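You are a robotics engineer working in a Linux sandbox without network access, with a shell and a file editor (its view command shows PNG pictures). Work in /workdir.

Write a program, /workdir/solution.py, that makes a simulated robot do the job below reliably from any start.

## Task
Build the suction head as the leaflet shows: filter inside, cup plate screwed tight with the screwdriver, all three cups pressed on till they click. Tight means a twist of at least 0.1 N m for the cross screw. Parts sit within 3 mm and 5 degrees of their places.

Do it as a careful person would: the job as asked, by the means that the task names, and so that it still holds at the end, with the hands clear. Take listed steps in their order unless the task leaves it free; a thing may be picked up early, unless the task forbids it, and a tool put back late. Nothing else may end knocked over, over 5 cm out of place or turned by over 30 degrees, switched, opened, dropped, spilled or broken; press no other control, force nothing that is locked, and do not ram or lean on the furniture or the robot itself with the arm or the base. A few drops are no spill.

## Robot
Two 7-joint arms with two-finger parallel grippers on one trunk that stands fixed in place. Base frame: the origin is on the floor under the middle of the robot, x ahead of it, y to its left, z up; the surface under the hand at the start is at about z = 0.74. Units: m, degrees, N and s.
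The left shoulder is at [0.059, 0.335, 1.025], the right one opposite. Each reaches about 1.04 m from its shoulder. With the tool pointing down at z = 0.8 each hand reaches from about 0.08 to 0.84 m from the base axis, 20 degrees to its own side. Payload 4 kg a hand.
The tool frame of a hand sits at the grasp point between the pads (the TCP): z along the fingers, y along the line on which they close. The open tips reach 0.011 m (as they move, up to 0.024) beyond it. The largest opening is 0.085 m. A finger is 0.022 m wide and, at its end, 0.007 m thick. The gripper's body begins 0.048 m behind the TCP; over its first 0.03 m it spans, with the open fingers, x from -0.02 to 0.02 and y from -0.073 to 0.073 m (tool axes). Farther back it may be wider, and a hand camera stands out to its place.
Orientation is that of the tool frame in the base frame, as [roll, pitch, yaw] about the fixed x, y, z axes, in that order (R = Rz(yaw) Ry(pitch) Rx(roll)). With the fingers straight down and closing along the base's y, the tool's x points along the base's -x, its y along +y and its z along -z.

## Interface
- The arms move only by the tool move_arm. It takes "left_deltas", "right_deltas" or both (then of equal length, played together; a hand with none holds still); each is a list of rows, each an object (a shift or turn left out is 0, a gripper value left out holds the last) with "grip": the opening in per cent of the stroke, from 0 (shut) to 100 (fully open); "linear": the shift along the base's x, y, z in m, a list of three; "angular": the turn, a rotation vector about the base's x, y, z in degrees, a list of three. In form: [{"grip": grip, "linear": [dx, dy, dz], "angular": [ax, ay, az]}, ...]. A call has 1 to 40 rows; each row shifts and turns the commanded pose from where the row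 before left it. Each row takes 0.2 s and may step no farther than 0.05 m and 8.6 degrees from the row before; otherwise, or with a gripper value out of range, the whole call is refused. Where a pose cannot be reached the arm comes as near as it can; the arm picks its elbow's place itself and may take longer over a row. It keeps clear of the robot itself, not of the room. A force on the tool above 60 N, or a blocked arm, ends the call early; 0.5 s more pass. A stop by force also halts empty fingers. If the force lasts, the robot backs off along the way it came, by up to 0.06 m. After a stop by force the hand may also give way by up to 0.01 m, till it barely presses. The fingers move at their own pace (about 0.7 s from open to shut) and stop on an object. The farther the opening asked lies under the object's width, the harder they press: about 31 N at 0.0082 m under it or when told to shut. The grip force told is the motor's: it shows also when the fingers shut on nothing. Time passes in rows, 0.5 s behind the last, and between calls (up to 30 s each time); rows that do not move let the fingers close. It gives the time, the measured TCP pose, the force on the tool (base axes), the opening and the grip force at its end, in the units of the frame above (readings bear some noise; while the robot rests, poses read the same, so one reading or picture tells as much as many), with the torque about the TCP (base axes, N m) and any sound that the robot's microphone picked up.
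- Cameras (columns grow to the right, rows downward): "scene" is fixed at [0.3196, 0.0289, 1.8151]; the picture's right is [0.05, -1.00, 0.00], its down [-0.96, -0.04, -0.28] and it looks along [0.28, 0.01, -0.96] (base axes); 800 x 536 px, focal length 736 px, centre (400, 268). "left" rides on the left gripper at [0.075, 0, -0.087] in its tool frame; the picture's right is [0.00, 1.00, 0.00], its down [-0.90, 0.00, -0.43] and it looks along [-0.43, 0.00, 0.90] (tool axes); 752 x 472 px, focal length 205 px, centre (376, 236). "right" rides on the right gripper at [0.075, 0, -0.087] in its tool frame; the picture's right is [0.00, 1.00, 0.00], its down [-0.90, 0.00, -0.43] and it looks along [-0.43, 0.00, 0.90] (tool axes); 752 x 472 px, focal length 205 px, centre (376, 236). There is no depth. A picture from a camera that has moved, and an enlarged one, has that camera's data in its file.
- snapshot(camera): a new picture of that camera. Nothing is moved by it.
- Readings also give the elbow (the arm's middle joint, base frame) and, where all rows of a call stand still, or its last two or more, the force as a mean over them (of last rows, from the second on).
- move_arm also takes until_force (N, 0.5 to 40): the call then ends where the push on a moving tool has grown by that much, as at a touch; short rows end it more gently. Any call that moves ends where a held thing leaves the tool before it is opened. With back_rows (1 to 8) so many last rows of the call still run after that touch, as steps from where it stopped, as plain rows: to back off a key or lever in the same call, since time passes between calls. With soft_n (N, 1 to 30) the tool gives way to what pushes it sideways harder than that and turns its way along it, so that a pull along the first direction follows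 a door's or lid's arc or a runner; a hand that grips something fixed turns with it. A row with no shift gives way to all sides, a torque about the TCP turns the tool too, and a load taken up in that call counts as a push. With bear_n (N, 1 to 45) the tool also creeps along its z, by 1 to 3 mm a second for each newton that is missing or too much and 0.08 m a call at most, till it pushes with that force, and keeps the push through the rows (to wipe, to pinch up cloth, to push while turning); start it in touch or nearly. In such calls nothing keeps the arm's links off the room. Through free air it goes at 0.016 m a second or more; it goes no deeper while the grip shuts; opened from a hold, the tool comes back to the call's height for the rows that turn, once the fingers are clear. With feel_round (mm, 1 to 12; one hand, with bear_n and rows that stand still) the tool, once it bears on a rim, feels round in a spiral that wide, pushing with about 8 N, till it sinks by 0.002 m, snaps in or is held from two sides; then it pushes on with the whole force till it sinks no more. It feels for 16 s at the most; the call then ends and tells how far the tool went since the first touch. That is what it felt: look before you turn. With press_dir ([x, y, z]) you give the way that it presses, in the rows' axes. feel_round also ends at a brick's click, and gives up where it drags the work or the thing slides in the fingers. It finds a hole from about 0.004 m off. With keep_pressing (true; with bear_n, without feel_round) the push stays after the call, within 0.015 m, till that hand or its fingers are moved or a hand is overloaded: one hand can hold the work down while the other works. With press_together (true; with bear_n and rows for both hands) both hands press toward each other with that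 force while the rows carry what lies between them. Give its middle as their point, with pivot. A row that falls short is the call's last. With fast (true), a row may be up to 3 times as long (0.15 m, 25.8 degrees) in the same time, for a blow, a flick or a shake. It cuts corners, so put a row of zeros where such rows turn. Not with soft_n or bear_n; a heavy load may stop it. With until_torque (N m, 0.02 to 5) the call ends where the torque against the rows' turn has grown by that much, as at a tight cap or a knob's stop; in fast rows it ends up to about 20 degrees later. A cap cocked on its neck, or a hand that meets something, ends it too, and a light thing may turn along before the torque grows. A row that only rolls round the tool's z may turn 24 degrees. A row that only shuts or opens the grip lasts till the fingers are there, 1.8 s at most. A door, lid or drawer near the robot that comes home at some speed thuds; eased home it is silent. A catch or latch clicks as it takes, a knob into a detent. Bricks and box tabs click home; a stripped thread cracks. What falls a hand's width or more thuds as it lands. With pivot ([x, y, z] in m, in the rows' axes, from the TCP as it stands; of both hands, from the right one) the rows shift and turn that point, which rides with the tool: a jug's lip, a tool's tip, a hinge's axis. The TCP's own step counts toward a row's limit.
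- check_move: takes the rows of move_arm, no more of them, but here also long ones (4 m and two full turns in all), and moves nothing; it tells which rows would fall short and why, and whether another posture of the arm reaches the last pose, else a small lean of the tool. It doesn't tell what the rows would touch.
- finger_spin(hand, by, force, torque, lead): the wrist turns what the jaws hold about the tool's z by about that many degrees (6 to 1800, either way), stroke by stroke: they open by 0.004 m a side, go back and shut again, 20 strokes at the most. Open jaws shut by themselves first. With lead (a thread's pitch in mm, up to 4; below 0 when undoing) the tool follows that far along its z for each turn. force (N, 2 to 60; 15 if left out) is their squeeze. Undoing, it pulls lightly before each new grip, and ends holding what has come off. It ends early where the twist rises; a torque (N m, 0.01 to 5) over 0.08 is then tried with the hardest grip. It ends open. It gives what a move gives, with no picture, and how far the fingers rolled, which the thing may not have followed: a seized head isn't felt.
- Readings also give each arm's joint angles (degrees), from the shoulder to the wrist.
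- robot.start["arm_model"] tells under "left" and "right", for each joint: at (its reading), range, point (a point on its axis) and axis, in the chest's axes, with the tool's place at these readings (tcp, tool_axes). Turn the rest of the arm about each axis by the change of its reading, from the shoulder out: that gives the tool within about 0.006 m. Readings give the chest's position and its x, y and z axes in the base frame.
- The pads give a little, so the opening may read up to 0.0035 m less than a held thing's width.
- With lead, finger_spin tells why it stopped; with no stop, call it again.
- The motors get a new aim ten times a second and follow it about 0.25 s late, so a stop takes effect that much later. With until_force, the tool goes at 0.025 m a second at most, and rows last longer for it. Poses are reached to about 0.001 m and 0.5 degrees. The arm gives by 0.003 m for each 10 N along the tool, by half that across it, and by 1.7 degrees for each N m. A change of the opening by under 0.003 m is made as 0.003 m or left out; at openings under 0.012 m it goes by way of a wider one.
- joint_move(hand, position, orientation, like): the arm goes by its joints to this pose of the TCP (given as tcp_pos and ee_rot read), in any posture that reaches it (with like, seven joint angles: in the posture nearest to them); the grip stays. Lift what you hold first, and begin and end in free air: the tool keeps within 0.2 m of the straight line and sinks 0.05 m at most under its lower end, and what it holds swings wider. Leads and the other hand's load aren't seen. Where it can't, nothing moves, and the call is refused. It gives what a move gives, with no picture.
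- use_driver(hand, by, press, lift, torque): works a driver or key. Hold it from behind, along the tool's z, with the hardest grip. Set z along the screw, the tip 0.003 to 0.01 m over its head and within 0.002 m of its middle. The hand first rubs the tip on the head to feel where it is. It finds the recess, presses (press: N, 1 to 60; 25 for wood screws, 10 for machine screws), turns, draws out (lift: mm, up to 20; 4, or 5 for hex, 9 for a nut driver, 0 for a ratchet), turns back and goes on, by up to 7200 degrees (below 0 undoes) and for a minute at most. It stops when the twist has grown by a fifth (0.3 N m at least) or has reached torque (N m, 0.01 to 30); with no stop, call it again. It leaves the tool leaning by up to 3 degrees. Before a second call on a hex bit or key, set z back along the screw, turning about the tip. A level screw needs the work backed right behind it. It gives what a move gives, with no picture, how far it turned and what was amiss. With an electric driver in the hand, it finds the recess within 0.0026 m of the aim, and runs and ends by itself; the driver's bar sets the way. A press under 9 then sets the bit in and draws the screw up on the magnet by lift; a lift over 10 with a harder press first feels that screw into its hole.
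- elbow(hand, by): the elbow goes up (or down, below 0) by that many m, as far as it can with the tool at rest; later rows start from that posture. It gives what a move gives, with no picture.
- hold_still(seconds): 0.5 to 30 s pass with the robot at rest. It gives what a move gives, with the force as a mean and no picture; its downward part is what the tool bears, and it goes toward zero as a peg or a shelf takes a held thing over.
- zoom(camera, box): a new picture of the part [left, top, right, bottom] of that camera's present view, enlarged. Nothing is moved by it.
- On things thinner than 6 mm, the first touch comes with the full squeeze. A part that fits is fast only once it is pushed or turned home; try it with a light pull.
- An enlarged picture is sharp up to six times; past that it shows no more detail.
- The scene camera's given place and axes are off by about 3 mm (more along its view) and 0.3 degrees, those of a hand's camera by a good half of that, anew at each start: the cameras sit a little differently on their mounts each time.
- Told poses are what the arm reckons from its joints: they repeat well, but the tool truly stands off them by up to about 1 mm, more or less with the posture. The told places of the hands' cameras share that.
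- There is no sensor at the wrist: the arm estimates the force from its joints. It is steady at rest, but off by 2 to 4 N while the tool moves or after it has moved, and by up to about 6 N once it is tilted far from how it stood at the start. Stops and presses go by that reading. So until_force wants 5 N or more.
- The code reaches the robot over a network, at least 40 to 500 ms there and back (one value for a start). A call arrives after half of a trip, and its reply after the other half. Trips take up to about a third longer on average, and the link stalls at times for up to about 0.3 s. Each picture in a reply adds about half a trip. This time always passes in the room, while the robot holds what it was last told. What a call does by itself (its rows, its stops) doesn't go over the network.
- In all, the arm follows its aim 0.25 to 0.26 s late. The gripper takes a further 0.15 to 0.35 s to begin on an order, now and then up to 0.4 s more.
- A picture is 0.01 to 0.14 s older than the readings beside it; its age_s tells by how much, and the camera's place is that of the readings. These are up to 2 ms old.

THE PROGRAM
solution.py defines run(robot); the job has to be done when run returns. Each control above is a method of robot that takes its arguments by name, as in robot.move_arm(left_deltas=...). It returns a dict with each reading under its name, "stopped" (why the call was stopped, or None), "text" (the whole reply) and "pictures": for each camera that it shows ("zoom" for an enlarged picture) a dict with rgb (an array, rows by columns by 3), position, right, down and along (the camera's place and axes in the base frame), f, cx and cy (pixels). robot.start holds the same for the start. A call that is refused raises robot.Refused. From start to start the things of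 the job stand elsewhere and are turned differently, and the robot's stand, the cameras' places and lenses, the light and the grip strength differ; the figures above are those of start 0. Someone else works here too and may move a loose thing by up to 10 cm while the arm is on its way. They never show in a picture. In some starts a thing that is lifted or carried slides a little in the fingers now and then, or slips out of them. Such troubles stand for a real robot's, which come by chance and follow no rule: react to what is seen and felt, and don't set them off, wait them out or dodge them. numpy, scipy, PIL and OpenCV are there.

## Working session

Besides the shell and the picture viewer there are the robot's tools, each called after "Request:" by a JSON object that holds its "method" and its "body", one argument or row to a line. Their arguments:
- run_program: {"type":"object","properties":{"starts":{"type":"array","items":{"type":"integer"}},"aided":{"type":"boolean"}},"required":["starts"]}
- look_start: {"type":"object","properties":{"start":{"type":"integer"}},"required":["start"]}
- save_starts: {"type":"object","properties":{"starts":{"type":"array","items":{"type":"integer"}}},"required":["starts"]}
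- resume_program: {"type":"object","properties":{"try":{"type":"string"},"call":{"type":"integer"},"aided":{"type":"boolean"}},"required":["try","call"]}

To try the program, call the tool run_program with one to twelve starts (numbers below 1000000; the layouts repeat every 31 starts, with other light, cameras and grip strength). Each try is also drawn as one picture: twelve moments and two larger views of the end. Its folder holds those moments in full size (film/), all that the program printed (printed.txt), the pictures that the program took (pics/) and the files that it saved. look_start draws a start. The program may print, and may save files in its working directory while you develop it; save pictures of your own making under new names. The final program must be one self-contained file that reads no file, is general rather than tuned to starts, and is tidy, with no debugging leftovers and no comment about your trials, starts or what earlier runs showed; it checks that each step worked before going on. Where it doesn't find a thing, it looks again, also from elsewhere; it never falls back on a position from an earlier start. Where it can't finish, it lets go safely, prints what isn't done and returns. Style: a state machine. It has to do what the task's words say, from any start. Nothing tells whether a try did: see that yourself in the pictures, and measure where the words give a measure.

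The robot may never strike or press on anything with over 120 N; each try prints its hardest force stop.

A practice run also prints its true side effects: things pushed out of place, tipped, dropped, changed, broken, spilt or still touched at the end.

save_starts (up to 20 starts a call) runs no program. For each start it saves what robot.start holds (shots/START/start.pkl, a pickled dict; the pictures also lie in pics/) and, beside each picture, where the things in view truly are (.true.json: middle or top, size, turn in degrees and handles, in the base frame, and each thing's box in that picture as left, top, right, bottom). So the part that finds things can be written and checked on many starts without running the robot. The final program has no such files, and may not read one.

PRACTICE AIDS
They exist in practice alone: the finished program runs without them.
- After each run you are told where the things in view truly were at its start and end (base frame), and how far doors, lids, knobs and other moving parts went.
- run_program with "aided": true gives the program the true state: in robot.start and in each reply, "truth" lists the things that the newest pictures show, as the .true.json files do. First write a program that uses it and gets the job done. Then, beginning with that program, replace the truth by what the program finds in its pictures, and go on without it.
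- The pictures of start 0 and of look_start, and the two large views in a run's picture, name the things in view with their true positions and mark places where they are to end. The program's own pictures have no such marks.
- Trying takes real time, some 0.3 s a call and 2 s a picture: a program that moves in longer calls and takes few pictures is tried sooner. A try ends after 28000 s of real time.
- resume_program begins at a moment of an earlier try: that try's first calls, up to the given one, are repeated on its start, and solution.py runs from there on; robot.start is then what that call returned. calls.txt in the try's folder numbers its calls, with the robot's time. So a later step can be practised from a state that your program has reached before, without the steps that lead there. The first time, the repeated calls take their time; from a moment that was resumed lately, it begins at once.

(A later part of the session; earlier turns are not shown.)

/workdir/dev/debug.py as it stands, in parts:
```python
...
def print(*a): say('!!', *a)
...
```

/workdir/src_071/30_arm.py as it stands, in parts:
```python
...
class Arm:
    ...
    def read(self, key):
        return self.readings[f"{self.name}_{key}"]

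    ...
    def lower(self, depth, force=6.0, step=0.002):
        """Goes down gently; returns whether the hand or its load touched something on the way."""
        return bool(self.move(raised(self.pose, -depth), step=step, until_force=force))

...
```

```bash
cd /workdir && cat src/50_planner.py src/15_models.py
```

```text
# --------------------------------------------------------------------- planning

HOVER, CLIMB, TOPPLING = 0.05, 1.5, -12
ROOM_COST = {0.012: 0, 0.006: 1, 0.003: 3, 0.001: 7, 0.0: np.inf}

# Where to grip the lying screwdriver: place along it, span, cost.
BLADE_GRIPS = [(0.085, 0.006, 0), (0.07, 0.006, 3), (0.055, 0.006, 5), (0.04, 0.006, 7)]
HANDLE_GRIPS = [(0.15, 0.031, 0), (0.165, 0.031, 1), (0.18, 0.031, 3), (0.19, 0.031, 6)]

# Ways to pinch a lying screw: slant to its axis, place along it, span, cost; and its inset in the pads, cost.
SCREW_PINCHES = [(0, 0.0157, 0.011, 0), (0, 0.005, 0.011, 6), (15, 0.0157, 0.013, 2), (30, 0.012, 0.016, 2),
                 (45, 0.0105, 0.018, 4), (60, 0.0095, 0.019, 5), (75, 0.009, 0.019, 6), (90, 0.009, 0.019, 6)]
SCREW_INSETS = [(0.008, 0), (0.004, 1.5), (-0.004, 1.5), (0.001, 10), (-0.001, 10)]

# How far a screw is dragged, and where the fingertips come down for it: beyond its axis, above it, cost.
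RAKE = 0.04
RAKE_TOUCHES = [(0.014, 0, 0), (0.008, 0, 1), (0.004, 0, 3), (0.008, 0.005, 4), (0.004, 0.005, 5), (0, 0.003, 8)]


@dataclass
class Grasp:
    """A way to take a thing: the tool's pose, the span between the fingers, and their play as they come."""
    pose: np.ndarray
    span: float
    play: float
    cost: float
    creeps: bool = False
    arm: Arm = None

    @property
    def opening(self):
        return self.span + self.play

    def before(self, height):
        """The pose from which the hand comes: straight down, or along its fingers if it creeps under a roof."""
        return backed(self.pose, 1.5 * height) if self.creeps else raised(self.pose, height)


def hovers(arm, grasp):
    """Whether the hand stands over a grasp, ready to go down."""
    return near(arm.pose, arm.within_reach(grasp.before(HOVER)), 0.015, 20)


def lookout(arm, point, yaw, relief):
    """The tool pose at a point for a look downward, or as much higher as the fingers need to shut freely."""
    T, points = pose(point, tool_axes(yaw)), np.vstack([hand_points(opening) for opening in (0, 0.04, STROKE)])
    return arm.within_reach(raised(T, max(0, relief.lift(apply(T, points), 0.015))))


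def flight(arm, goals, relief, least):
    """Waypoints through the goals that clear the bench and keep the least height over the table; a load stays low."""
    poses, points = [arm.pose] + arm.path(goals, 0.008, 3), arm.points()
    swept = (apply(T, points) for T in poses)
    lifts = np.array([max(relief.lift(p, 0.016), TABLE + least - p[:, 2].min()) for p in swept])
    level = np.array([origin(T)[2] for T in poses])
    heights = level + (lifts if arm.load else np.maximum(lifts, 0))
    heights[[0, -1]] = np.maximum(heights, level)[[0, -1]]
    way = np.cumsum([0] + [apart(origin(a), origin(b)) + difference(a, b)[1] / 1000 for a, b in zip(poses, poses[1:])])
    heights = (heights - CLIMB * np.abs(way[:, None] - way)).max(axis=1)
    heights = np.minimum(np.maximum.accumulate(heights), np.maximum.accumulate(heights[::-1])[::-1])
    corners = cv2.approxPolyDP(np.float32([way, heights]).T.copy(), 0.003, False)[:, 0, 0]
    stations = [np.argmin([sum(difference(T, goal)) for T in poses]) for goal in goals[:-1]]
    kept = sorted({0, *stations, *np.abs(way - corners[:, None]).argmin(axis=1), len(poses) - 1})
    return [arm.within_reach(raised(poses[i], heights[i] - level[i])) for i in kept]


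def hold_of(T, thing):
    """How a thing sits in a hand at pose T. The x axis of a turned part is taken to point toward the wrist."""
    hold = inverse(T) @ thing.pose
    return hold if thing.kind is CUP_PLATE else pose(origin(hold), axes(hold[:3, 2], 0.01 * X - Z))


def plain_grasps(thing, at, span, more_cost=0.0, slant=0):
    """Grasps on a standing or lying thing, so far along it; across its axis, or turned from there by the slant."""
    kind, standing, spot, floor = thing.kind, not thing.lies, thing.along(at), thing.floor
    tilt = swing(Z, thing.axis * np.sign(thing.axis[2])) if standing else np.eye(3)
    yaws = range(0, 360, 15) if standing else bearing(thing.axis) + slant + np.array([0, 180])
    steep = thing.upright or kind is DRIVER
    pitches = range(-30, 31, 10) if steep else range(-50, 51, 10)
    rolls = (0, -10, 10, -20, 20) if thing.lies and kind in (AIR_FILTER, SUCTION_CUP) and not slant else (0,)
    for yaw, roll, pitch, (play, cost) in itertools.product(yaws, rolls, pitches, ((0.016, 0), (0.008, 2))):
        T = pose(spot, tilt @ tool_axes(yaw) @ turn(X, roll) @ turn(Y, pitch))
        T = backed(T, fingertip(span) - kind.grip_depth)
        lower_finger = pad(span) + np.sign(roll) * (span + play + 0.014) / 2 * Y
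        T = raised(T, max(0, floor + 0.003 - apply(T, lower_finger)[:, 2].min()))
        yield Grasp(T, span, play, more_cost + cost + abs(roll) / 4 + abs(pitch) / (6 if steep else 25))


def end_grasps(thing):
    """Grasps on a lying filter or cup from end to end, with some play either way."""
    span = np.ptp(np.vstack(thing.solids) @ heading(bearing(thing.axis)))
    return [grasp for slant in (75, 90, 105) for grasp in plain_grasps(thing, thing.kind.length / 2, span, 10, slant)]


def pinch(point, floor, yaw, pitch, inset):
    """The tool pose with the fingertips just over the floor and the point this far inside the pads.

    The inset is counted from the pads' edge on the tool's -x side, or from the other edge if below 0.
    """
    R = tool_axes(yaw) @ turn(Y, pitch)
    outline = pad(SCREW.width) @ R.T
    low = outline[:, 2].min()
    a, b, level = outline[:-1], outline[1:], low + 0.0045
    cut = (a[:, 2] < level) != (b[:, 2] < level)
    edges = a[cut] + (b - a)[cut] * ((level - a[cut, 2]) / (b - a)[cut, 2])[:, None]
    spot = edges[1 if inset > 0 else 0] + inset * unit(edges[0] - edges[1])
    return pose([*(point - spot)[:2], floor + 0.001 - low], R)


def head_grasps(screw):
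    """Grasps on a lying screw's head that leave its shank free."""
    head, floor = screw.along(SCREW.grip_at), screw.middle[2] - SCREW.lying_height
    for pitch, (play, cost) in itertools.product(range(0, 51, 10), ((0.007, 0), (0.004, 2))):
        yield Grasp(pinch(head, floor, bearing(-screw.axis), -pitch, 0.0035), SCREW.width, play, cost + pitch / 10)


def any_screw_grasps(screw):
    """Grasps that are only good for moving a screw: across it, aslant, or end to end."""
    level = SCREW.lying(0 * Z, 0)
    for (slant, at, span, cost), (inset, risk) in itertools.product(SCREW_PINCHES, SCREW_INSETS):
        floor = screw.along(at)[2] - apply(level, at * Z)[2]
        for yaw, pitch in itertools.product({slant, 180 - slant, 180 + slant, -slant % 360}, range(-50, 51, 10)):
            T = pinch(screw.along(at), floor, bearing(screw.axis) + yaw, pitch, inset)
            for play, more in ((0.007, 0), (0.004, 2)):
                yield Grasp(T, span, play, cost + risk + more + abs(pitch) / 20)


def shank_grasps(screw):
    """Grasps on a screw that stands on its head, aslant so that it can be laid down."""
    for yaw, pitch in itertools.product(range(0, 360, 15), range(-40, 41, 10)):
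        T = backed(pose(screw.along(0.005), tool_axes(yaw) @ turn(Y, pitch)), fingertip(0.006) - 0.004)
        yield Grasp(T, 0.006, 0.012, (40 - abs(pitch)) / 10)


def grasps_on(thing, for_good):
    """The ways to take a thing: for good, or just to move it to another place."""
    kind = thing.kind
    if kind is DRIVER:
        grips = BLADE_GRIPS if for_good else BLADE_GRIPS + HANDLE_GRIPS
        return [grasp for grip in grips for grasp in plain_grasps(thing, *grip)]
    ends = end_grasps(thing) if kind in (AIR_FILTER, SUCTION_CUP) and thing.lies and not for_good else []
    if kind is AIR_FILTER and not thing.upright:
        return [] if for_good else [*plain_grasps(thing, kind.length / 2, kind.width), *ends]
    if kind is not SCREW or thing.upright:
        return [*plain_grasps(thing, kind.grip_at, kind.width), *ends]
    if for_good:
        return head_grasps(thing) if thing.lies else []
    if not thing.lies:
        return shank_grasps(thing)
    return [*any_screw_grasps(thing), *plain_grasps(thing, kind.grip_at, kind.width, 12)]


def awkwardness(arm, T, opening, relief, creeping=False):
    """How tight a tool pose is for reach and room; infinite if it cannot be taken."""
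    strain = arm.strain(T)
    if np.isinf(strain):
        return strain
    local = hand_points(round(opening, 3))
    sag = 0.06 * (fingertip(opening) - local[:, 2:])
    return strain + ROOM_COST[relief.room(apply(T, local) - sag * Z, creeping)]


def best_goal(arm, hold, opening, goals, relief, limit=np.inf):
    """Of the goals (a pose of the load and its cost), the best one: its whole cost, and the load's pose."""
    best, release = (limit, None), inverse(hold)
    for goal, cost in goals:
        if cost < best[0]:
            cost += awkwardness(arm, goal @ release, opening, relief)
            best = (cost, goal) if cost < best[0] else best
    return best


def best_grasp(arms, thing, grasps, goals, relief, tried, limit=np.inf):
    """The grasp that takes the thing to one of the goals with the least cost under the limit, or None."""
    grasps, rated = list(grasps), []
    if len(relief.roofed(thing.middle + ring(0.02, 0), 0.012)):
        grasps += [replace(grasp, cost=grasp.cost + 5, creeps=True) for grasp in grasps]
    for grasp, arm in itertools.product(grasps, arms):
        cost = grasp.cost + awkwardness(arm, grasp.pose, grasp.opening, relief, grasp.creeps)
        if cost < limit and grasp.creeps:
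            cost += awkwardness(arm, grasp.before(HOVER), grasp.opening, relief) / 2
        if cost < limit:
            cost += 4 * sum(near(grasp.pose, T, 0.012, 20) for T in tried) + difference(arm.pose, grasp.pose)[1] / 180
            rated.append(replace(grasp, cost=cost - 3 * hovers(arm, grasp), arm=arm))
    best = None
    for grasp in sorted(rated, key=lambda g: g.cost)[:80]:
        if grasp.cost < limit:
            hold = hold_of(grasp.pose, thing)
            cost, goal = best_goal(grasp.arm, hold, grasp.opening, goals, relief, limit - grasp.cost)
            if goal is not None:
                limit = grasp.cost + cost
                best = replace(grasp, cost=limit)
    return best


def best_rake(arms, screw, relief, tried):
    """How shut fingertips best drag a screw into the open: the arm, the pose over the screw and the shift; or None."""
    best, limit, around = None, np.inf, np.vstack([ring(r, 0) for r in (0.015, 0.03, 0.045)])
    for direction in range(0, 360, 15):
        way = heading(direction)
        if not relief.free(screw.middle + np.linspace(0.005 * way, RAKE * way, 12), 0.003, True).all():
            continue
        clutter = 30 * np.mean(relief.height(screw.middle + RAKE * way + around, 0.003) > TABLE + 0.001)
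        drop = max(0, screw.floor - TABLE - relief.most("ground", screw.middle + 0.8 * RAKE * way, 0.006))
        for arm, swerve, side, pitch, (reach, rise, cost) in itertools.product(
                arms, (0, -30, 30), (0, 180), range(10, 61, 10), RAKE_TOUCHES):
            R = tool_axes(direction + swerve + side, pitch * heading(direction + swerve + 90))
            low = min(pad(0) @ R.T, key=lambda point: point[2])
            touch = pose(screw.along(0.011) - reach * way + rise * Z - low, R)
            shift = (reach + 0.8 * RAKE) * way
            over, end = raised(touch, 0.009 - rise), shifted(touch, shift - (rise + drop) * Z)
            cost += clutter + abs(swerve) / 15 + 4 * sum(near(over, T, 0.012, 20) for T in tried)
            for T, creeping in ((touch, True), (over, True), (end, True), (backed(over, 0.075), False)):
                cost += awkwardness(arm, T, 0, relief, creeping) / 2 if cost < limit else 0
            if cost < limit:
                best, limit = (arm, over, shift), cost
    return best


def spun(seats):
    """Goals for a round part: the seats, turned any way."""
    return [(seat @ pose(R=turn(Z, a)), 0) for seat in seats for a in range(0, 360, 15)]


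def bare_spots(radius, relief):
    """Bare points of the table and their costs: the two best for room and reach, and a spare one for each hand."""
    radii, rated = np.linspace(0, radius + 0.06, 12), []
    for point in box(np.arange(0.34, 0.53, 0.03), np.arange(-0.32, 0.49, 0.04), [TABLE]):
        bare = itertools.takewhile(lambda r: relief.height(point + ring(r, 0), 0.012).max() < TABLE + 0.001, radii)
        room = max(bare, default=0.0)
        if room > radius:
            rated.append((apart(point, (0.44, 0.06)) + 5 * (radii[-1] - room), point))
    points = [point for _, point in sorted(rated, key=lambda entry: entry[0])]
    spares = [[point for point in points[2:] if point[1] * side > 0][:1] for side in (1, -1)]
    return [(point, 0) for point in points[:2]] + [(point, 10) for spare in spares for point in spare]


def spare_places(kind, relief, side):
    """Goals just over bare table; a screw is best left pointing at the arm on this side.

    An upended cup is turned over in stages: moved into the open, left to topple, and then taken as it lies.
    """
    goals = []
    for (point, spot_cost), a in itertools.product(bare_spots(kind.radius, relief), range(0, 360, 15)):
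        foot = point + 0.003 * Z
        if kind is SCREW:
            cost, tip_raised = abs(wrap(a + 35 * side)) / 40, pose(point + 0.016 * Z, axes(heading(a) - 0.45 * Z, Z))
            ways = [(kind.lying(foot, a), cost), (tip_raised, cost + 8),
                    (kind.standing(foot, a), 14), (kind.upended(foot, a), 22)]
        else:
            ways = [(kind.standing(foot, a), 0)]
        if kind is AIR_FILTER:
            ways.append((kind.upended(foot, a), 0))
        if kind in (AIR_FILTER, SUCTION_CUP):
            ways.append((kind.lying(foot, a), 12 + abs(wrap(a - 180)) / 40))
        if kind is SUCTION_CUP:
            ways += [(kind.leaning(foot, a, TOPPLING), 16 + abs(wrap(a - 180)) / 40), (kind.upended(foot, a), 34)]
        goals += [(T, spot_cost + cost) for T, cost in ways]
    return sorted(goals, key=lambda goal: goal[1])

# ------------------------------------------------------------- the parts' shapes
# A turned part has its origin at the end that goes into the assembly; its z runs to the other end.

HOUSING_TOP = 0.075
SCREW_HOLES = np.array([[0, 0.035, 0], [0, -0.035, 0]])
NIPPLES = np.array([0.058 * heading(a) for a in (60, -60, 180)])
PLATE_TOP, NIPPLE_TOP, BOSS_TOP = 0.008, 0.023, 0.030
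RACK_TOP, RECESS = 0.012, 0.003
FILTER_DEPTH, SCREW_TRAVEL, CUP_SEAT, LOOSE_CUP = 0.024, 0.006, 0.013, 0.021

FILTER = lathe((0, 0.016), (0.038, 0.016))
CUP = lathe((0, 0.0094), (0.012, 0.0094), (0.0162, 0.0162), (0.0178, 0.0162), (0.0213, 0.0128),
            (0.0253, 0.0173), (0.0269, 0.0173), (0.0294, 0.0144), (0.035, 0.0197), (0.036, 0.0197))
SHANK = lathe((0, 0.0022), (0.001, 0.003), (0.014, 0.003))
HEAD = lathe((0.014, 0.0055), (0.017, 0.0055), (0.0183, 0.004))
BIT = lathe((0, 0.001), (0.005, 0.0028), (0.013, 0.0028))
WING_PROFILE = ((0, 0.0006, 0.0003), (0.0045, 0.0028, 0.0003), (0.013, 0.0028, 0.0012))
WINGS = [np.vstack([box((-r, r), (-w, w), [z]) for z, r, w in WING_PROFILE]) @ turn(Z, a) for a in (0, 90)]
BLADE = lathe((0.013, 0.003), (0.103, 0.003))
HANDLE = lathe((0.103, 0.0107), (0.107, 0.0128), (0.122, 0.0122), (0.138, 0.0151), (0.154, 0.0164),
               (0.188, 0.0164), (0.197, 0.0153), (0.202, 0.007))
GREEN_ENDS = np.outer([0.113, 0.192], Z)
TRIANGLE = [np.vstack([ring(0.0208, z, c) for c in NIPPLES for z in (0, PLATE_TOP)])]
BOSS = lathe((PLATE_TOP, 0.021), (BOSS_TOP, 0.021))
BRASS = [s for c in NIPPLES for s in [np.vstack([ring(0.0084, z, c, 6) for z in (PLATE_TOP, 0.0135)])]
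         + lathe((0.0135, 0.0047), (NIPPLE_TOP, 0.0047), centre=c)]
PLATE_HOLES = [ring(0.0037, PLATE_TOP, c) for c in SCREW_HOLES]
PIN_HOLE = [ring(0.0034, PLATE_TOP, (0.035, 0))]

# The fixtures, from the middle of the housing's top.
SEAL = [ring(0.0235, 0.0005)]
TAPPED_HOLES = [ring(0.0032, 0, c) for c in SCREW_HOLES]
PIN = lathe((0, 0.003), (0.008, 0.003), centre=(0.035, 0))
BASE_PLATE = [box((-0.0655, 0.0655), (-0.0655, 0.0655), (-HOUSING_TOP, 0.008 - HOUSING_TOP))]
BOLTS = [s for corner in itertools.product((-0.052, 0.052), repeat=2)
         for s in lathe((-HOUSING_TOP, 0.0062), (0.013 - HOUSING_TOP, 0.0062), centre=corner)]
POST = lathe((-HOUSING_TOP, 0.032), (-0.042, 0.032))
HOUSING = lathe((-0.042, 0.048), (0, 0.048))
INLET = [box((0.04, 0.067), (-0.008, 0.008), (-0.036, -0.02))]
RACK = [box((0.024, 0.094), (-0.327, -0.127), (-HOUSING_TOP, RACK_TOP - HOUSING_TOP)),
        box((-0.022, 0.024), (-0.287, -0.167), (-HOUSING_TOP, RACK_TOP - HOUSING_TOP))]
PEGS = [s for y in (-0.155, -0.227, -0.3) for s in lathe((-0.07, 0.005), (-0.05, 0.005), centre=(0.064, y))]
RACK_HOLES = [ring(0.003, RACK_TOP - HOUSING_TOP, (0, y)) for y in (-0.197, -0.257)]
TABLE_HALF = np.array([0.42, 0.62])

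# The leaflet is a tent; it is known by the blue cups in its drawings (across, up the page).
LEAFLET = [box((-d, d), (-0.21, 0.21), (0, 0.265 * (1.08 - d / 0.0965))) for d in np.linspace(0.0965, 0.008, 12)]
LEAFLET_PRINT = np.array([(-0.091 + 0.342 * up, across, 0.94 * up - 0.011) for across, up in [
    (-0.161, 0.105), (-0.126, 0.034), (-0.09, 0.105), (-0.011, 0.115), (0.037, 0.091),
    (0.042, 0.132), (0.111, 0.143), (0.124, 0.099), (0.158, 0.082), (0.161, 0.111)]])


@dataclass(eq=False)
class Kind:
    """A kind of loose thing: its looks, how it is gripped, and how it lies on its side."""
    name: str
    count: int
    looks: list
    length: float
    width: float
    grip_at: float
    grip_depth: float
    slope: float = 0.0
    lying_height: float = 0.0
    more_solids: list = field(default_factory=list)

    @property
    def solids(self):
        return list({id(s): s for _, solids in self.looks for s in solids}.values()) + self.more_solids

    @property
    def radius(self):
        return float(np.linalg.norm(np.vstack(self.solids) - self.length / 2 * Z, axis=1).max())

    def lying(self, foot, direction):
        tilted = axes(turn(Z, direction) @ turn(Y, -self.slope) @ X, Z)
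        return pose(foot + self.lying_height * Z, tilted) @ pose(-self.length / 2 * Z)

    def leaning(self, foot, direction, slope):
        T = pose(foot, axes(turn(Z, direction) @ turn(Y, -slope) @ X, Z)) @ pose(-self.length / 2 * Z)
        return raised(T, foot[2] - apply(T, np.vstack(self.solids))[:, 2].min())

    def standing(self, foot, yaw=0.0):
        return pose(foot, turn(Z, yaw))

    def upended(self, foot, yaw=0.0):
        return pose(foot + self.length * Z, turn(Z, yaw) @ turn(X, 180))


AIR_FILTER = Kind("filter", 1, [("orange", FILTER)], length=0.038,
                  width=0.032, grip_at=0.033, grip_depth=0.006, lying_height=0.016)
CUP_PLATE = Kind("plate", 1, [("brass", BRASS), ("dark", PLATE_HOLES + PIN_HOLE)], length=BOSS_TOP,
                 width=0.042, grip_at=0.021, grip_depth=0.009, more_solids=TRIANGLE + BOSS)
SCREW = Kind("screw", 2, [("rough", SHANK + HEAD), ("grey", SHANK + HEAD)], length=0.018,
             width=0.011, grip_at=0.0157, grip_depth=0.002, slope=12, lying_height=0.0043)
SUCTION_CUP = Kind("cup", 3, [("blue", CUP)], length=0.036,
                   width=0.039, grip_at=0.031, grip_depth=0.014, slope=16, lying_height=0.0168)
DRIVER = Kind("screwdriver", 1, [("dark", HANDLE), ("dark", BIT)], length=0.202,
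              width=0.006, grip_at=0.085, grip_depth=0.007, slope=3.3, lying_height=0.0148, more_solids=BLADE)
KINDS = (AIR_FILTER, CUP_PLATE, SCREW, SUCTION_CUP, DRIVER)

# What shows of a thing in the fingers, and of a part in its seat.
HELD_LOOKS = {CUP_PLATE: CUP_PLATE.looks + [("grey", TRIANGLE)],
              SCREW: [("grey", SHANK + HEAD), ("grey", [ring(0.0044, 0.0183)])],
              DRIVER: [("grey", HANDLE), ("grey", BLADE), ("dark", BIT)]}
SEATED_LOOKS = {AIR_FILTER: [("orange", lathe((FILTER_DEPTH, 0.016), (0.038, 0.016)))],
                SCREW: [("grey", [ring(0.0044, 0.018)]), ("grey", [ring(0.0028, 0.018)]),
                        ("grey", lathe((0.014, 0.0053), (0.017, 0.0053), (0.018, 0.0044)))],
                CUP_PLATE: CUP_PLATE.looks, SUCTION_CUP: SUCTION_CUP.looks}


@dataclass(eq=False)
class Thing:
    kind: Kind
    pose: np.ndarray
    quality: float = 1.0

    def along(self, length):
        return apply(self.pose, length * Z)

    @property
    def middle(self):
        return self.along(self.kind.length / 2)

    @property
    def axis(self):
        return self.pose[:3, 2]

    @property
    def upright(self):
        return self.axis[2] > 0.8

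    @property
    def lies(self):
        return abs(self.axis[2]) < 0.8

    @property
    def solids(self):
        return moved(self.pose, self.kind.solids)

    @property
    def floor(self):
        return np.vstack(self.solids)[:, 2].min()
```

```bash
cd /workdir && cat src/30_arm.py; cat dev/debug.py; cat resume.sh
```

```text
# ------------------------------------------------------------------------- arms

STROKE = 0.085
UPPER_ARM, FOREARM, WRIST = 0.4208, 0.3143, 0.3095
PAD_HALF_WIDTH, PAD_CORNER = 0.0109, 0.0047

# The way along which a hand draws back (x, y, yaw), as far as it takes to clear the scene camera's view.
RETREAT = ((0.28, 0.55, 90), (0.114, 0.68, 130), (-0.105, 0.644, 165))


def fingertip(opening):
    """How far the fingertips reach beyond the TCP."""
    return 0.024 - 0.057 * (1 - np.sqrt(1 - (opening / 0.114 - 0.088) ** 2))


def pad(opening):
    """The outline of a finger's pad, halfway between the fingers in the tool frame."""
    tip, arc = fingertip(opening), np.radians(np.linspace(0, 90, 7))
    corner = [PAD_HALF_WIDTH, 0, tip] - PAD_CORNER * np.column_stack([1 - np.cos(arc), 0 * arc, 1 - np.sin(arc)])
    half = np.vstack([[PAD_HALF_WIDTH, 0, tip - 0.0372], corner])
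    return np.vstack([half, half[::-1] * [-1, 1, 1]])


def hand_boxes(opening):
    """The hand as boxes (low corner, high corner) in the tool frame: six of the fingers, then the rest."""
    tip, w = fingertip(opening), opening / 2
    fingers = [((-0.011, w, tip - 0.006), (0.011, w + 0.0075, tip)),
               ((-0.0115, w, tip - 0.034), (0.0115, w + 0.014, tip - 0.006)),
               ((-0.02, w, tip - 0.058), (0.02, w + 0.032, tip - 0.034))]
    fingers += [((a[0], -b[1], a[2]), (b[0], -a[1], b[2])) for a, b in fingers]
    knuckles = max(0.063, w + 0.031)
    return np.array(fingers + [((-0.02, -knuckles, -0.095), (0.02, knuckles, min(tip - 0.052, -0.03))),
                               ((-0.046, -0.044, -0.15), (0.046, 0.044, -0.076)),
                               ((0.04, -0.02, -0.125), (0.1, 0.02, -0.078)),
                               ((-0.07, -0.05, -0.2), (0.085, 0.05, -0.135)),
                               ((-0.05, -0.05, -0.36), (0.05, 0.05, -0.2))])


@functools.lru_cache
def hand_points(opening):
    """Points all over the hand's surface, in the tool frame."""
    points = []
    for low, high in hand_boxes(opening):
        spacing = 0.003 + 0.07 * (0.024 - high[2])
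        lines = [np.linspace(a, b, int((b - a) / spacing) + 2) for a, b in zip(low, high)]
        grid = np.stack(np.meshgrid(*lines), axis=-1).reshape(-1, 3)
        points.append(grid[np.any(np.isclose(grid, low) | np.isclose(grid, high), axis=1)])
    points, outline = np.vstack(points), pad(opening)[:8]
    at_tips = points[:, 2] > outline[1, 2]
    width = np.interp(points[at_tips, 2], outline[:, 2], outline[:, 0])
    points[at_tips, 0] = np.clip(points[at_tips, 0], -width, width)
    return points


def eased(steps):
    """The shares of a way of so many steps, row by row, with a gentle start and end."""
    n = int(np.ceil(steps)) + 2
    pace = np.minimum(2.5, np.minimum(np.arange(1, n + 1), np.arange(n, 0, -1)))
    return np.cumsum(pace) / pace.sum()


class Arm:
    """One arm: its readings, its camera, and its load in the tool frame."""

    def __init__(self, robot, name, readings):
        self.robot, self.name, self.readings = robot, name, readings
        self.side = 1 if name == "left" else -1
        self.shoulder = np.array([0.059, 0.335 * self.side, 1.025])
        self.retreat = [pose([x, y * self.side, 0.95], tool_axes(yaw * self.side)) for x, y, yaw in RETREAT]
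        self.parking = 0
        self.camera = Camera(robot, name, self.pose)
        self.load, self.at_rest, self.clicks = None, True, 0

    def read(self, key):
        return self.readings[f"{self.name}_{key}"]

    @property
    def pose(self):
        return pose(self.read("tcp_pos"), Rotation.from_euler("xyz", self.read("ee_rot"), degrees=True).as_matrix())

    @property
    def opening(self):
        return self.read("opening")

    @property
    def parked(self):
        return near(self.pose, self.retreat[self.parking], 0.01, 5)

    @property
    def flipped(self):
        """Whether the shoulder has turned over, which leaves its first joint too little room."""
        return self.read("joint angles")[1] < 0

    @property
    def held(self):
        """The load in the base frame."""
        return Thing(self.load.kind, self.pose @ self.load.pose)

    @property
    def solids(self):
        """Hulls round the parts of the hand, the six of the fingers first, and round the arm's links."""
        joints = [self.shoulder, self.read("elbow"), origin(backed(self.pose, WRIST))]
        cube = box(*[(-0.055, 0.055)] * 3)
        return moved(self.pose, [box(*corners.T) for corners in hand_boxes(self.opening)]) \
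            + [np.vstack([a + cube, b + cube]) for a, b in zip(joints, joints[1:])]

    def points(self):
        """Points all over the hand and its load, in the tool frame."""
        return np.vstack([hand_points(round(self.opening, 3)), *(self.load.solids if self.load else [])])

    # Reach

    def posture(self, T):
        """For a tool pose: the arm's stretch, the wrist's bend and roll, and the yaw that centres the last joint."""
        way = origin(T) - WRIST * T[:3, 2] - self.shoulder
        stretch = np.linalg.norm(way)
        dip = np.arccos(np.clip((stretch ** 2 + FOREARM ** 2 - UPPER_ARM ** 2) / (2 * stretch * FOREARM), -1, 1))
        forearm = turn([-way[1], way[0], 0], np.degrees(dip)) @ way
        roll = wrap(bearing(swing(T[:3, 2], -Z) @ forearm) - bearing(way))
        return stretch, angle(forearm, T[:3, 2]), roll, bearing(way) + roll + 163 * self.side

    def strain(self, T):
        """How awkward a tool pose is for this arm: 0 if easy, infinite if out of reach."""
        stretch, bend, roll, middle = self.posture(T)
        last_joint = abs(wrap(yaw_and_lean(T[:3, :3])[0] - middle))
        if not (0.3 < stretch < 0.724 and 22 < bend < 114 and abs(roll) < 125 and last_joint < 155):
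            return np.inf
        return sum(max(0, excess) for excess in ((stretch - 0.69) / 0.015, (45 - bend) / 10, (bend - 100) / 7,
                                                 (abs(roll) - 90) / 15, (last_joint - 115) / 15))

    def within_reach(self, T):
        """The pose, drawn level toward the shoulder as far as the arm's length asks."""
        way = origin(backed(T, WRIST)) - self.shoulder
        excess = np.hypot(*way[:2]) - np.sqrt(0.722 ** 2 - way[2] ** 2)
        return shifted(T, -max(0, excess) * unit(way * [1, 1, 0]))

    def path(self, goals, step=0.04, turn_step=7.0):
        """Poses in short steps from the hand's pose through the goals; long turns go the way the last joint allows."""
        poses, T = [], self.pose
        for goal in goals:
            (yaw, lean), (new_yaw, new_lean) = yaw_and_lean(T[:3, :3]), yaw_and_lean(goal[:3, :3])
            spin, way = wrap(new_yaw - yaw), origin(goal) - origin(T)
            if abs(spin) > 5 or np.linalg.norm(way) > 0.1:
                middle, new_middle = self.posture(T)[3], self.posture(goal)[3]
                spin = new_middle + wrap(new_yaw - new_middle) - middle - wrap(yaw - middle)
            steps = max(np.linalg.norm(way) / step, (abs(spin) + np.linalg.norm(new_lean - lean)) / turn_step)
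            if steps > 1e-3:
                poses += [pose(origin(T) + k * way, tool_axes(yaw + k * spin, lean + k * (new_lean - lean)))
                          for k in eased(steps)]
            T = goal
        return poses or [T]

    def rows(self, poses):
        return [{"linear": (origin(b) - origin(a)).tolist(),
                 "angular": rotation_vector(b[:3, :3] @ a[:3, :3].T).tolist()}
                for a, b in zip([self.pose] + poses, poses)]

    def can_follow(self, goals):
        """Asks the robot whether the whole way through the goals is in reach."""
        poses = self.path(goals)
        poses = poses[::-1][::len(poses) // 40 + 1][::-1]
        try:
            reply = self.robot.check_move(**{self.name + "_deltas": self.rows(poses)})
        except self.robot.Refused:
            return False
        return "every row is in reach" in reply["text"]

    # Moves

    def call(self, tool, **arguments):
        try:
            reply = getattr(self.robot, tool)(**arguments)
        except self.robot.Refused as refusal:
            raise Setback(f"the robot refused {tool}: {refusal}")
        self.readings.update(reply)
        self.at_rest = tool == "hold_still"
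        self.clicks += "snap" in reply["text"].partition("heard")[2]
        if self.load and (self.opening < 0.002 or "left the tool" in (reply["stopped"] or "")):
            name, self.load = self.load.kind.name, None
            raise Setback(f"the {name} slipped out of the {self.name} hand")
        return reply

    def play(self, rows, **options):
        return self.call("move_arm", **{self.name + "_deltas": rows}, **options)

    def move(self, *goals, step=0.04, turn_step=7.0, **options):
        """Moves through the goals; returns why it was stopped, or None."""
        poses = self.path(goals, step, turn_step)
        for first in range(0, len(poses), 40):
            part = poses[first:first + 40]
            stop = self.play(self.rows(part), **options)["stopped"]
            if not stop and not options and not near(self.pose, part[-1], 0.005, 3):
                stop = self.play(self.rows(self.path(part[-1:], step, turn_step)[:40]))["stopped"]
            if stop or not near(self.pose, part[-1], 0.01, 4):
                return stop or "it fell short"
        return None

    def go(self, *goals, **options):
        stop = self.move(*goals, **options)
        if stop:
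            raise Setback(f"the {self.name} hand was stopped: {stop}")

    def rest(self):
        if not self.at_rest:
            self.call("hold_still", seconds=0.6)

    def go_exactly(self, goal):
        """Goes to a nearby pose, and again while the hand comes to rest beside it."""
        for _ in range(3):
            self.rest()
            if near(self.pose, goal, 0.0003, 0.3):
                break
            self.go(goal, step=0.01, turn_step=4)

    def lift(self, height, step=0.015):
        self.go(self.within_reach(raised(self.pose, height)), step=step)
        self.rest()

    def lower(self, depth, force=6.0, step=0.002):
        """Goes down gently; returns whether the hand or its load touched something on the way."""
        return bool(self.move(raised(self.pose, -depth), step=step, until_force=force))

    def press(self, lowest):
        """Pushes down ever harder, till something clicks or the hand sinks to the lowest height; then eases off."""
        clicks, aim = self.clicks, origin(self.pose)[2]
        while self.clicks == clicks and self.read("wrist_force")[2] < 32 and aim + 0.03 > origin(self.pose)[2] > lowest:
            self.play([{"linear": [0, 0, -0.002]}] * 2 + [{}])
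            aim -= 0.004
        self.play([{"linear": [0, 0, (origin(self.pose)[2] - aim) / 4]}] * 4)

    def twist(self, point, axis, degrees, pace):
        """Presses along an axis and turns clockwise about it; returns whether the twist rose and stopped it."""
        step = pose(point, turn(axis, -pace)) @ pose(-point)
        for done in np.arange(0, degrees, 30 * pace):
            count = min(30, round((degrees - done) / pace))
            poses = [np.linalg.matrix_power(step, k + 1) @ self.pose for k in range(count)]
            stop = self.play(self.rows(poses), bear_n=10, press_dir=(-axis).tolist(), until_torque=0.4)["stopped"]
            if stop and "torque" not in stop:
                raise Setback(f"the {self.name} hand was stopped: {stop}")
            if stop:
                return True
        return False

    def grip(self, opening):
        self.play([{"grip": float(np.clip(100 * opening / STROKE, 0, 100))}])

    def let_go(self, opening):
        self.load = None
        self.grip(opening)
        self.rest()

    # Looks

    def look(self, point=None, radius=None):
        self.rest()
        return self.camera.look(point, radius, self.pose, self.solids[:7])

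    def unwind(self):
        """Takes the arm by its joints into its working posture, over the table's near side."""
        self.call("joint_move", hand=self.name, position=[0.36, 0.24 * self.side, 0.95],
                  orientation=[180, 0, wrap(180 + 30 * self.side)], like=[-10, 18, -30, 120, 15, 45, 115])

    def calibrate(self):
        """Learns the table's colour and, from the open fingers' outline, where the camera truly sits."""
        self.grip(STROKE)
        self.lift(-0.09, step=0.03)
        self.camera.balance(self.look(apply(self.pose, [0.05, 0, 0.1]), 0.05))
        pads = [np.vstack([pad(STROKE) + side * y * Y for y in (0.0425, 0.049)]) for side in (1, -1)]
        results = []
        for _ in range(2):
            self.go(shifted(self.pose, 0.09 * self.side * Y))
            self.rest()
            view = self.camera.look(origin(self.pose), 0.05, self.pose)
            seen, quality = fit([view], [("dark", pads)], self.pose, (0.002, 0.002, 0.003),
                                frame=self.pose[:3, :3], rounds=5)
            results.append((quality, origin(inverse(self.pose) @ seen)))
        quality, offset = max(results, key=lambda result: result[0])
        if quality < 0.25:
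            raise Setback(f"the {self.name} camera does not show the fingers")
        self.camera.error = self.camera.error - offset

# ---- development aids (not part of the final program)
import os, time, pickle, traceback
np.set_printoptions(precision=4, suppress=True, linewidth=200)
DBG = dict(n=0, truth=[], calls=0, t=0)
os.makedirs('dbg', exist_ok=True)
NAMES = {'air filter': AIR_FILTER, 'cup plate': CUP_PLATE, 'cross screw': SCREW, 'suction cup': SUCTION_CUP, 'cross screwdriver': DRIVER}
import builtins
LOG = open('log.txt', 'w'); MOVES = open('moves.txt', 'w')
def say(*a): builtins.print('[%d %.0fs]' % (DBG['calls'], DBG['t']), *a, file=LOG, flush=True)
def print(*a): say('!!', *a)
class Spy:
    def __init__(s, robot): s._r = robot; s.start = robot.start; s.Refused = robot.Refused
    def __getattr__(s, name):
        f = getattr(s._r, name)
        def g(**kw):
            DBG['calls'] += 1
            r = f(**kw)
            if 'truth' in r and r.get('pictures'): DBG['truth'] = r['truth']
            if 't' in r: DBG['t'] = r['t']
            if 'left_tcp_pos' in r:
                for h in ('left', 'right'):
                    if h + '_deltas' in kw or kw.get('hand') == h:
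                        builtins.print(DBG['calls'], name, h, len(kw.get(h + '_deltas', [])), {k: v for k, v in kw.items() if 'deltas' not in k}, [x for x in kw.get(h + '_deltas', [])[:1] if 'grip' in x], r[h + '_tcp_pos'], r[h + '_ee_rot'], 'F', r[h + '_wrist_force'], 'w', r[h + '_opening'], r[h + '_gripper_force'], r[h + '_joint angles'], (r['stopped'] or '')[:70], file=MOVES, flush=True)
            if name == 'check_move' and 'every row is in reach' not in r['text']: say('   check_move:', r['text'][:160].replace('\n', ' '))
            heard = [l for l in r['text'].split('\n') if 'heard' in l]
            if heard: say('   ', heard)
            if r.get('stopped') and 'as much as was asked' not in r['stopped']: say('   stop:', r['stopped'][:150])
            if name == 'use_driver': say('   ', [l for l in r['text'].split('\n') if not l.startswith(('left', 'right', 'chest', 't:'))])
            return r
        return g
def overlay(view, items, tag):
    DBG['n'] += 1
    im = np.clip(view.rgb * 160, 0, 255).astype(np.uint8)[..., ::-1].copy()
    for solids in items:
        try: p, n = view.outline(solids, count=70)
        except Exception: continue
        for u in view.project(p): cv2.circle(im, (int(u[0] * 8), int(u[1] * 8)), 7, (0, 0, 255), -1, cv2.LINE_AA, 3)
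    cv2.putText(im, '%d %s' % (DBG['calls'], tag), (5, 25), 0, 0.8, (0, 255, 255), 2)
    cv2.imwrite('dbg/%03d_%s.jpg' % (DBG['n'], tag.split()[0]), im)
    if KEEP_VIEWS:
        v = View.__new__(View); v.__dict__.update(view.__dict__); v.shades = {}; v.rgb = view.rgb.astype(np.float16)
        pickle.dump(dict(view=v.__dict__, items=items, truth=DBG['truth'], tag=tag, extra=DBG.pop('extra', None)), open('dbg/%03d_%s.pkl' % (DBG['n'], tag.split()[0]), 'wb'))
KEEP_VIEWS = True
def versus(thing):
    tr = [u for u in DBG['truth'] if NAMES.get(u['name']) is thing.kind]
    m = thing.middle if thing.kind is not CUP_PLATE else apply(thing.pose, [-0.0145, 0, 0.015])
    s = '%s q%.2f at %s tilt %.0f' % (thing.kind.name, thing.quality, m.round(4), angle(thing.axis, Z))
    if thing.kind is CUP_PLATE: s += ' yaw %.1f' % wrap(bearing(thing.pose[:3, 0]) - 90)
    if not tr: return s
    u = min(tr, key=lambda u: np.linalg.norm(np.array(u['centre']) - m))
    return s + ' | off %s tilt %s yaw %s' % (((m - u['centre']) * 1000).round(1), u['tilt'], u['yaw'])
_rec = Bench.recognise
def recognise(self, kind, view, guesses, doubt, before=None):
    t = _rec(self, kind, view, guesses, doubt, before)
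    who = 'scene' if view.position[2] > 1.3 else 'hand'
    say('  see(%s)' % who, versus(t)); DBG['extra'] = (guesses, enc(self), enc(before))
    overlay(view, [moved(t.pose, s) for _, s in kind.looks], '%s_%s q%.2f' % (who, kind.name, t.quality))
    return t
Bench.recognise = recognise
_lean = Bench.recognise_leaning
def recognise_leaning(self, level, views):
    t0 = time.process_time(); t = _lean(self, level, views)
    say('  !! lean', versus(t), 'cpu %.0f' % (time.process_time() - t0))
    for v in views:
        DBG['extra'] = (enc(level), enc(self), enc(t))
        overlay(v, [moved(t.pose, s) for _, s in t.kind.looks], 'lean_%s q%.2f' % (t.kind.name, t.quality))
    return t
Bench.recognise_leaning = recognise_leaning
_look = Camera.look
def look(self, *a, **k):
    DBG['view'] = _look(self, *a, **k); return DBG['view']
Camera.look = look
def wrap_method(cls, name, before=None, after=None):
    f = getattr(cls, name, None)
    if f is None: return
    def g(self, *a, **k):
        if before: before(self, *a, **k)
        r = None
        try:
            r = f(self, *a, **k); return r
        finally:
            if after:
                try: after(self, r, *a, **k)
                except Exception: say(traceback.format_exc())
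    g.__name__ = name; setattr(cls, name, g)
def describe(T):
    yaw, lean = yaw_and_lean(T[:3, :3]); return '%s yaw %.0f lean %.0f@%.0f' % (origin(T).round(4), yaw, np.linalg.norm(lean), bearing(-T[:3, 2]))
def before_load(s, arm, *a, **k): DBG['hold'] = arm.load.pose
def after_load(s, r, arm, *a, **k):
    if not arm.load: return
    h = arm.held; d = arm.load.along(h.kind.grip_at) - apply(DBG['hold'], h.kind.grip_at * Z)
    h.quality = arm.load.quality; say('  load', versus(h), 'moved', (d * 1000).round(1), rotation_vector(arm.load.pose[:3, :3] @ DBG['hold'][:3, :3].T).round(1), 'open', arm.opening)
    DBG['extra'] = (arm.pose, DBG['hold'], arm.opening)
    overlay(DBG['view'], [moved(h.pose, s) for _, s in HELD_LOOKS.get(h.kind, h.kind.looks)], 'load_%s q%.2f' % (h.kind.name, h.quality))
wrap_method(Worker, 'check_load', before_load, after_load)
wrap_method(Worker, 'close_on', lambda s, t, g: say(' grasp', t.kind.name, g.arm.name, describe(g.pose), 'open %.3f cost %.1f' % (g.opening, g.cost)),
            lambda s, r, t, g: say('  closed', g.arm.opening, 'off', ((origin(g.arm.pose) - origin(g.pose)) * 1000).round(1), 'q', g.arm.read('joint angles')))
wrap_method(Worker, 'set_in', lambda s, arm, goal, *a, **k: (say(' set_in', describe(goal @ inverse(arm.load.pose)), 'q', arm.read('joint angles')), DBG.update(goal=goal)), lambda s, *a, **k: DBG.pop('goal', None))
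wrap_method(Arm, 'lower', None, lambda arm, r, *a, **k: 'goal' in DBG and arm.load and say('   poke', r, ((origin(arm.held.pose) - origin(DBG['goal'])) * 1000).round(1), arm.read('wrist_force')))
wrap_method(Worker, 'put_down', None, lambda s, r, arm, g: say(' put down', describe(arm.pose)))
wrap_method(Arm, 'calibrate', None, lambda s, r: say('calibrated', s.name, s.camera.error * 1000, s.read('joint angles')))
wrap_method(Job, 'find_fixtures', None, lambda s, r: s.bench and say('housing', origin(s.bench.housing), bearing(s.bench.housing[:3, 0]), s.scene.error, 'leaflet', origin(s.bench.leaflet), 'parkings', [a.parking for a in s.arms]))
_fit = fit
def fit(views, looks, T, *a, **k):
    r = _fit(views, looks, T, *a, **k)
    who = __import__('sys')._getframe(1).f_code.co_name
    if who == 'find_bit': DBG.setdefault('qs', []).append(round(r[1], 2))
    elif who not in ('refit', 'check_load', 'calibrate', '<genexpr>', 'recognise_leaning', 'fitted'):
        say('  fit in', who, 'q%.2f' % r[1], 'moved', ((origin(r[0]) - origin(T)) * 1000).round(1), rotation_vector(r[0][:3, :3] @ T[:3, :3].T).round(1), 'to', origin(r[0]).round(4))
        DBG['extra'] = (T, a, k); overlay(views[0], [moved(r[0], s) for _, s in looks], '%s q%.2f' % (who, r[1]))
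    return r
def enc(x):
    if isinstance(x, Thing): return ('Thing', x.kind.name, x.pose, x.quality)
    if isinstance(x, Kind): return ('Kind', x.name)
    if isinstance(x, View): return ('View', {**x.__dict__, 'shades': {}, 'rgb': x.rgb.astype(np.float16)})
    if isinstance(x, Bench): return ('Bench', enc(x.__dict__))
    if isinstance(x, list): return [enc(y) for y in x]
    if isinstance(x, dict): return {enc(k): enc(v) for k, v in x.items()}
    return x
def dec(x):
    K = {k.name: k for k in KINDS}
    if isinstance(x, tuple) and isinstance(x[0], str):
        if x[0] == 'Thing': return Thing(K[x[1]], x[2], x[3])
        if x[0] == 'Kind': return K[x[1]]
        if x[0] == 'View': v = View.__new__(View); v.__dict__.update(x[1]); v.rgb = v.rgb.astype(np.float32); return v
        if x[0] == 'Bench': b = Bench(None, None); b.__dict__.update(dec(x[1])); return b
    if isinstance(x, list): return [dec(y) for y in x]
    if isinstance(x, dict): return {dec(k): dec(v) for k, v in x.items()}
    return x
def dump(job, name):
    os.makedirs('states', exist_ok=True)
    d = {k: enc(v) for k, v in job.__dict__.items() if k not in ('left', 'right', 'arms', 'scene', 'interrupted', 'get_ready')}
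    cams = [(c.white, c.error) for c in (job.scene, job.left.camera, job.right.camera)]
    pickle.dump(dict(job=d, cams=cams, loads=[enc(a.load) for a in job.arms], state=name, parkings=[a.parking for a in job.arms]), open('states/%d_%s.pkl' % (DBG['calls'], name), 'wb'))
    say('STATE', name)
STATES = 'insert_filter clear_round_housing seat_plate stand_screw take_driver tighten return_driver press_cup square_cups give_up'.split()
for _n in STATES: wrap_method(Job, _n, lambda s, _n=_n: dump(s, _n))
RESUME = None
def restore(robot):
    import base64, zlib
    call, blob = RESUME; d = pickle.loads(zlib.decompress(base64.b64decode(blob)))
    job = Job(Spy(robot)); job.__dict__.update(dec(d['job'])); DBG['calls'] = call + 3
    for c, (w, e) in zip((job.scene, job.left.camera, job.right.camera), d['cams']): c.white, c.error = w, e
    for a, l in zip(job.arms, d['loads']): a.load = dec(l); a.at_rest = False
    for a, p in zip(job.arms, d.get('parkings', [0, 0])): a.parking = p
    job.get_ready = getattr(job, d['state'])
    return job
def tipinfo(arm): return ((origin(arm.held.pose) - DBG['hole']) * 1000).round(1) if arm.load else None
wrap_method(Worker, 'drive', lambda s, arm, head: DBG.update(hole=head))
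wrap_method(Worker, 'find_bit', None, lambda s, r, arm, R: arm.load and (say('  bit', (origin(arm.load.pose) * 1000).round(1), 'q', DBG.pop('qs', None), 'lean %.0f' % angle(R[:, 2], Z), arm.read('joint angles')),
            overlay(DBG['view'], [arm.held.solids[-2:]], 'bit')))
wrap_method(Worker, 'set_bit', None, lambda s, r, arm, *a: say('   touch', tipinfo(arm)))
wrap_method(Arm, 'twist', None, lambda arm, r, p, ax, deg, pace: say('   twist', deg, pace, r, tipinfo(arm), arm.read('wrist_force'), 'j7', arm.read('joint angles')[6]))
wrap_method(Arm, 'press', None, lambda arm, r, f: say('   press', arm.clicks, round(1000 * (origin(arm.pose)[2] - f), 1), arm.read('wrist_force'), arm.load and origin(arm.held.pose).round(4)))
def run(robot):
    t0 = time.process_time()
    try: (restore(robot) if RESUME else Job(Spy(robot))).run()
    except Exception: say('!! CRASH', traceback.format_exc()[-1500:]); builtins.print('CRASH')
    say('cpu', round(time.process_time() - t0))
def after_slip(job, r):
    if DBG.get('lost') and not any(a.load for a in job.arms) and job.bench:
        job.park(); job.scene.look()
        say('!! LANDED', [((np.array(u['centre']) - origin(job.bench.housing)).round(3).tolist(), u['tilt']) for u in DBG['truth'] if NAMES.get(u['name']) is DBG['lost']])
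    DBG['lost'] = None
_call = Arm.call
def call(self, tool, **k):
    kind = self.load and self.load.kind
    try: return _call(self, tool, **k)
    except Setback as e:
        if 'slipped' in str(e): DBG['lost'] = kind
        raise
Arm.call = call
wrap_method(Job, 'recover', None, after_slip)
_marks = Bench.small_marks
def small_marks(self, view):
    r = _marks(self, view); DBG['m'] = DBG.get('m', 0) + 1
    if DBG['m'] < 70:
        os.makedirs('marks', exist_ok=True)
        pickle.dump(dict(view=enc(view), bench=enc(self), truth=DBG['truth'], found=r), open('marks/%04d.pkl' % DBG['calls'], 'wb'))
    return r
Bench.small_marks = small_marks
MOST_CALLS = 2500
def cut(job):
    if DBG['calls'] > MOST_CALLS: job.PATIENCE = 0
wrap_method(Job, 'recover', cut)
def _before_rake(s, screw): DBG['raked'] = screw
_best_rake = best_rake
def best_rake(*a):
    t0 = time.process_time(); r = _best_rake(*a)
    say('!! RAKE', versus(a[1]), r and (r[0].name, describe(r[1]), bearing(r[2])), 'cpu %.0f' % (time.process_time() - t0)); return r
def _after_rake(s, r, screw):
    if r:
        arm = min(s.arms, key=lambda a: apart(origin(a.pose), screw.middle)); DBG['calls'] -= 0
        v = arm.look(screw.middle, 0.06); overlay(v, [screw.solids], 'raked'); h = origin(s.bench.housing)
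        say('!! RAKED from', (screw.middle - h).round(3), 'to', [((np.array(u['centre']) - h).round(3).tolist(), u['tilt']) for u in DBG['truth'] if u['name'] == 'cross screw'])
wrap_method(Worker, 'rake', None, _after_rake)
#!/bin/bash
# resume.sh RUN CALL [extra.py]
cd /workdir
python3 - "$1" "$2" > /tmp/res.py <<'P'
import sys,glob,base64,zlib
f=sorted(glob.glob('/workdir/runs/%s/states/%s_*.pkl'%tuple(sys.argv[1:3])))[-1]
print('RESUME = (%s, %r)'%(sys.argv[2], base64.b64encode(zlib.compress(open(f,'rb').read())).decode()))
P
[ -n "$3" ] && cat "$3" >> /tmp/res.py
./build.sh /tmp/res.py
```

```bash
cd /workdir && python3 - <<'P'
import re
for r in ('313','329','315'):
    L=open(f'runs/072_start{r}/calls.txt').read().split('\n')
    print(r,len(L)); print('\n'.join(l[:200] for l in L[:3]))
    for l in L:
        if 'left the tool' in l or 'force' in l.lower() and '60' in l and 'stop' in l: print(l[:220])
P
ls runs/072_start313/pics | sed -n '1,12p'; sed -n '200,230p' runs/072_start313/calls.txt | cut -c1-200
```

```text
313 3308
1 0.1 s snapshot
2 0.3 s snapshot
3 0.4 s snapshot
329 1668
1 0.2 s snapshot
2 0.6 s snapshot
3 0.9 s snapshot
315 1119
1 0.1 s snapshot
2 0.2 s snapshot
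3 0.2 s snapshot
000_left.json
000_left.png
000_right.json
000_right.png
000_scene.json
000_scene.png
001_left.json
001_left.png
002_right.json
002_right.png
003_scene.json
003_scene.png
200 280.8 s hold_still
201 281.0 s zoom
202 281.2 s check_move
203 286.0 s move_arm
204 287.2 s hold_still
205 287.3 s zoom
206 287.7 s check_move
207 292.1 s move_arm
208 293.3 s hold_still
209 293.4 s zoom
210 303.5 s move_arm
211 303.7 s check_move
212 309.7 s move_arm
213 309.9 s check_move
214 313.7 s move_arm
215 315.0 s hold_still
216 315.1 s zoom
217 318.9 s move_arm
218 320.1 s hold_still
219 323.6 s move_arm
220 326.0 s move_arm
221 327.2 s move_arm
222 328.4 s hold_still
223 329.6 s move_arm
224 330.8 s hold_still
225 332.1 s move_arm
226 333.3 s hold_still
227 334.5 s move_arm
228 335.7 s move_arm
229 337.3 s move_arm
230 338.6 s hold_still
```

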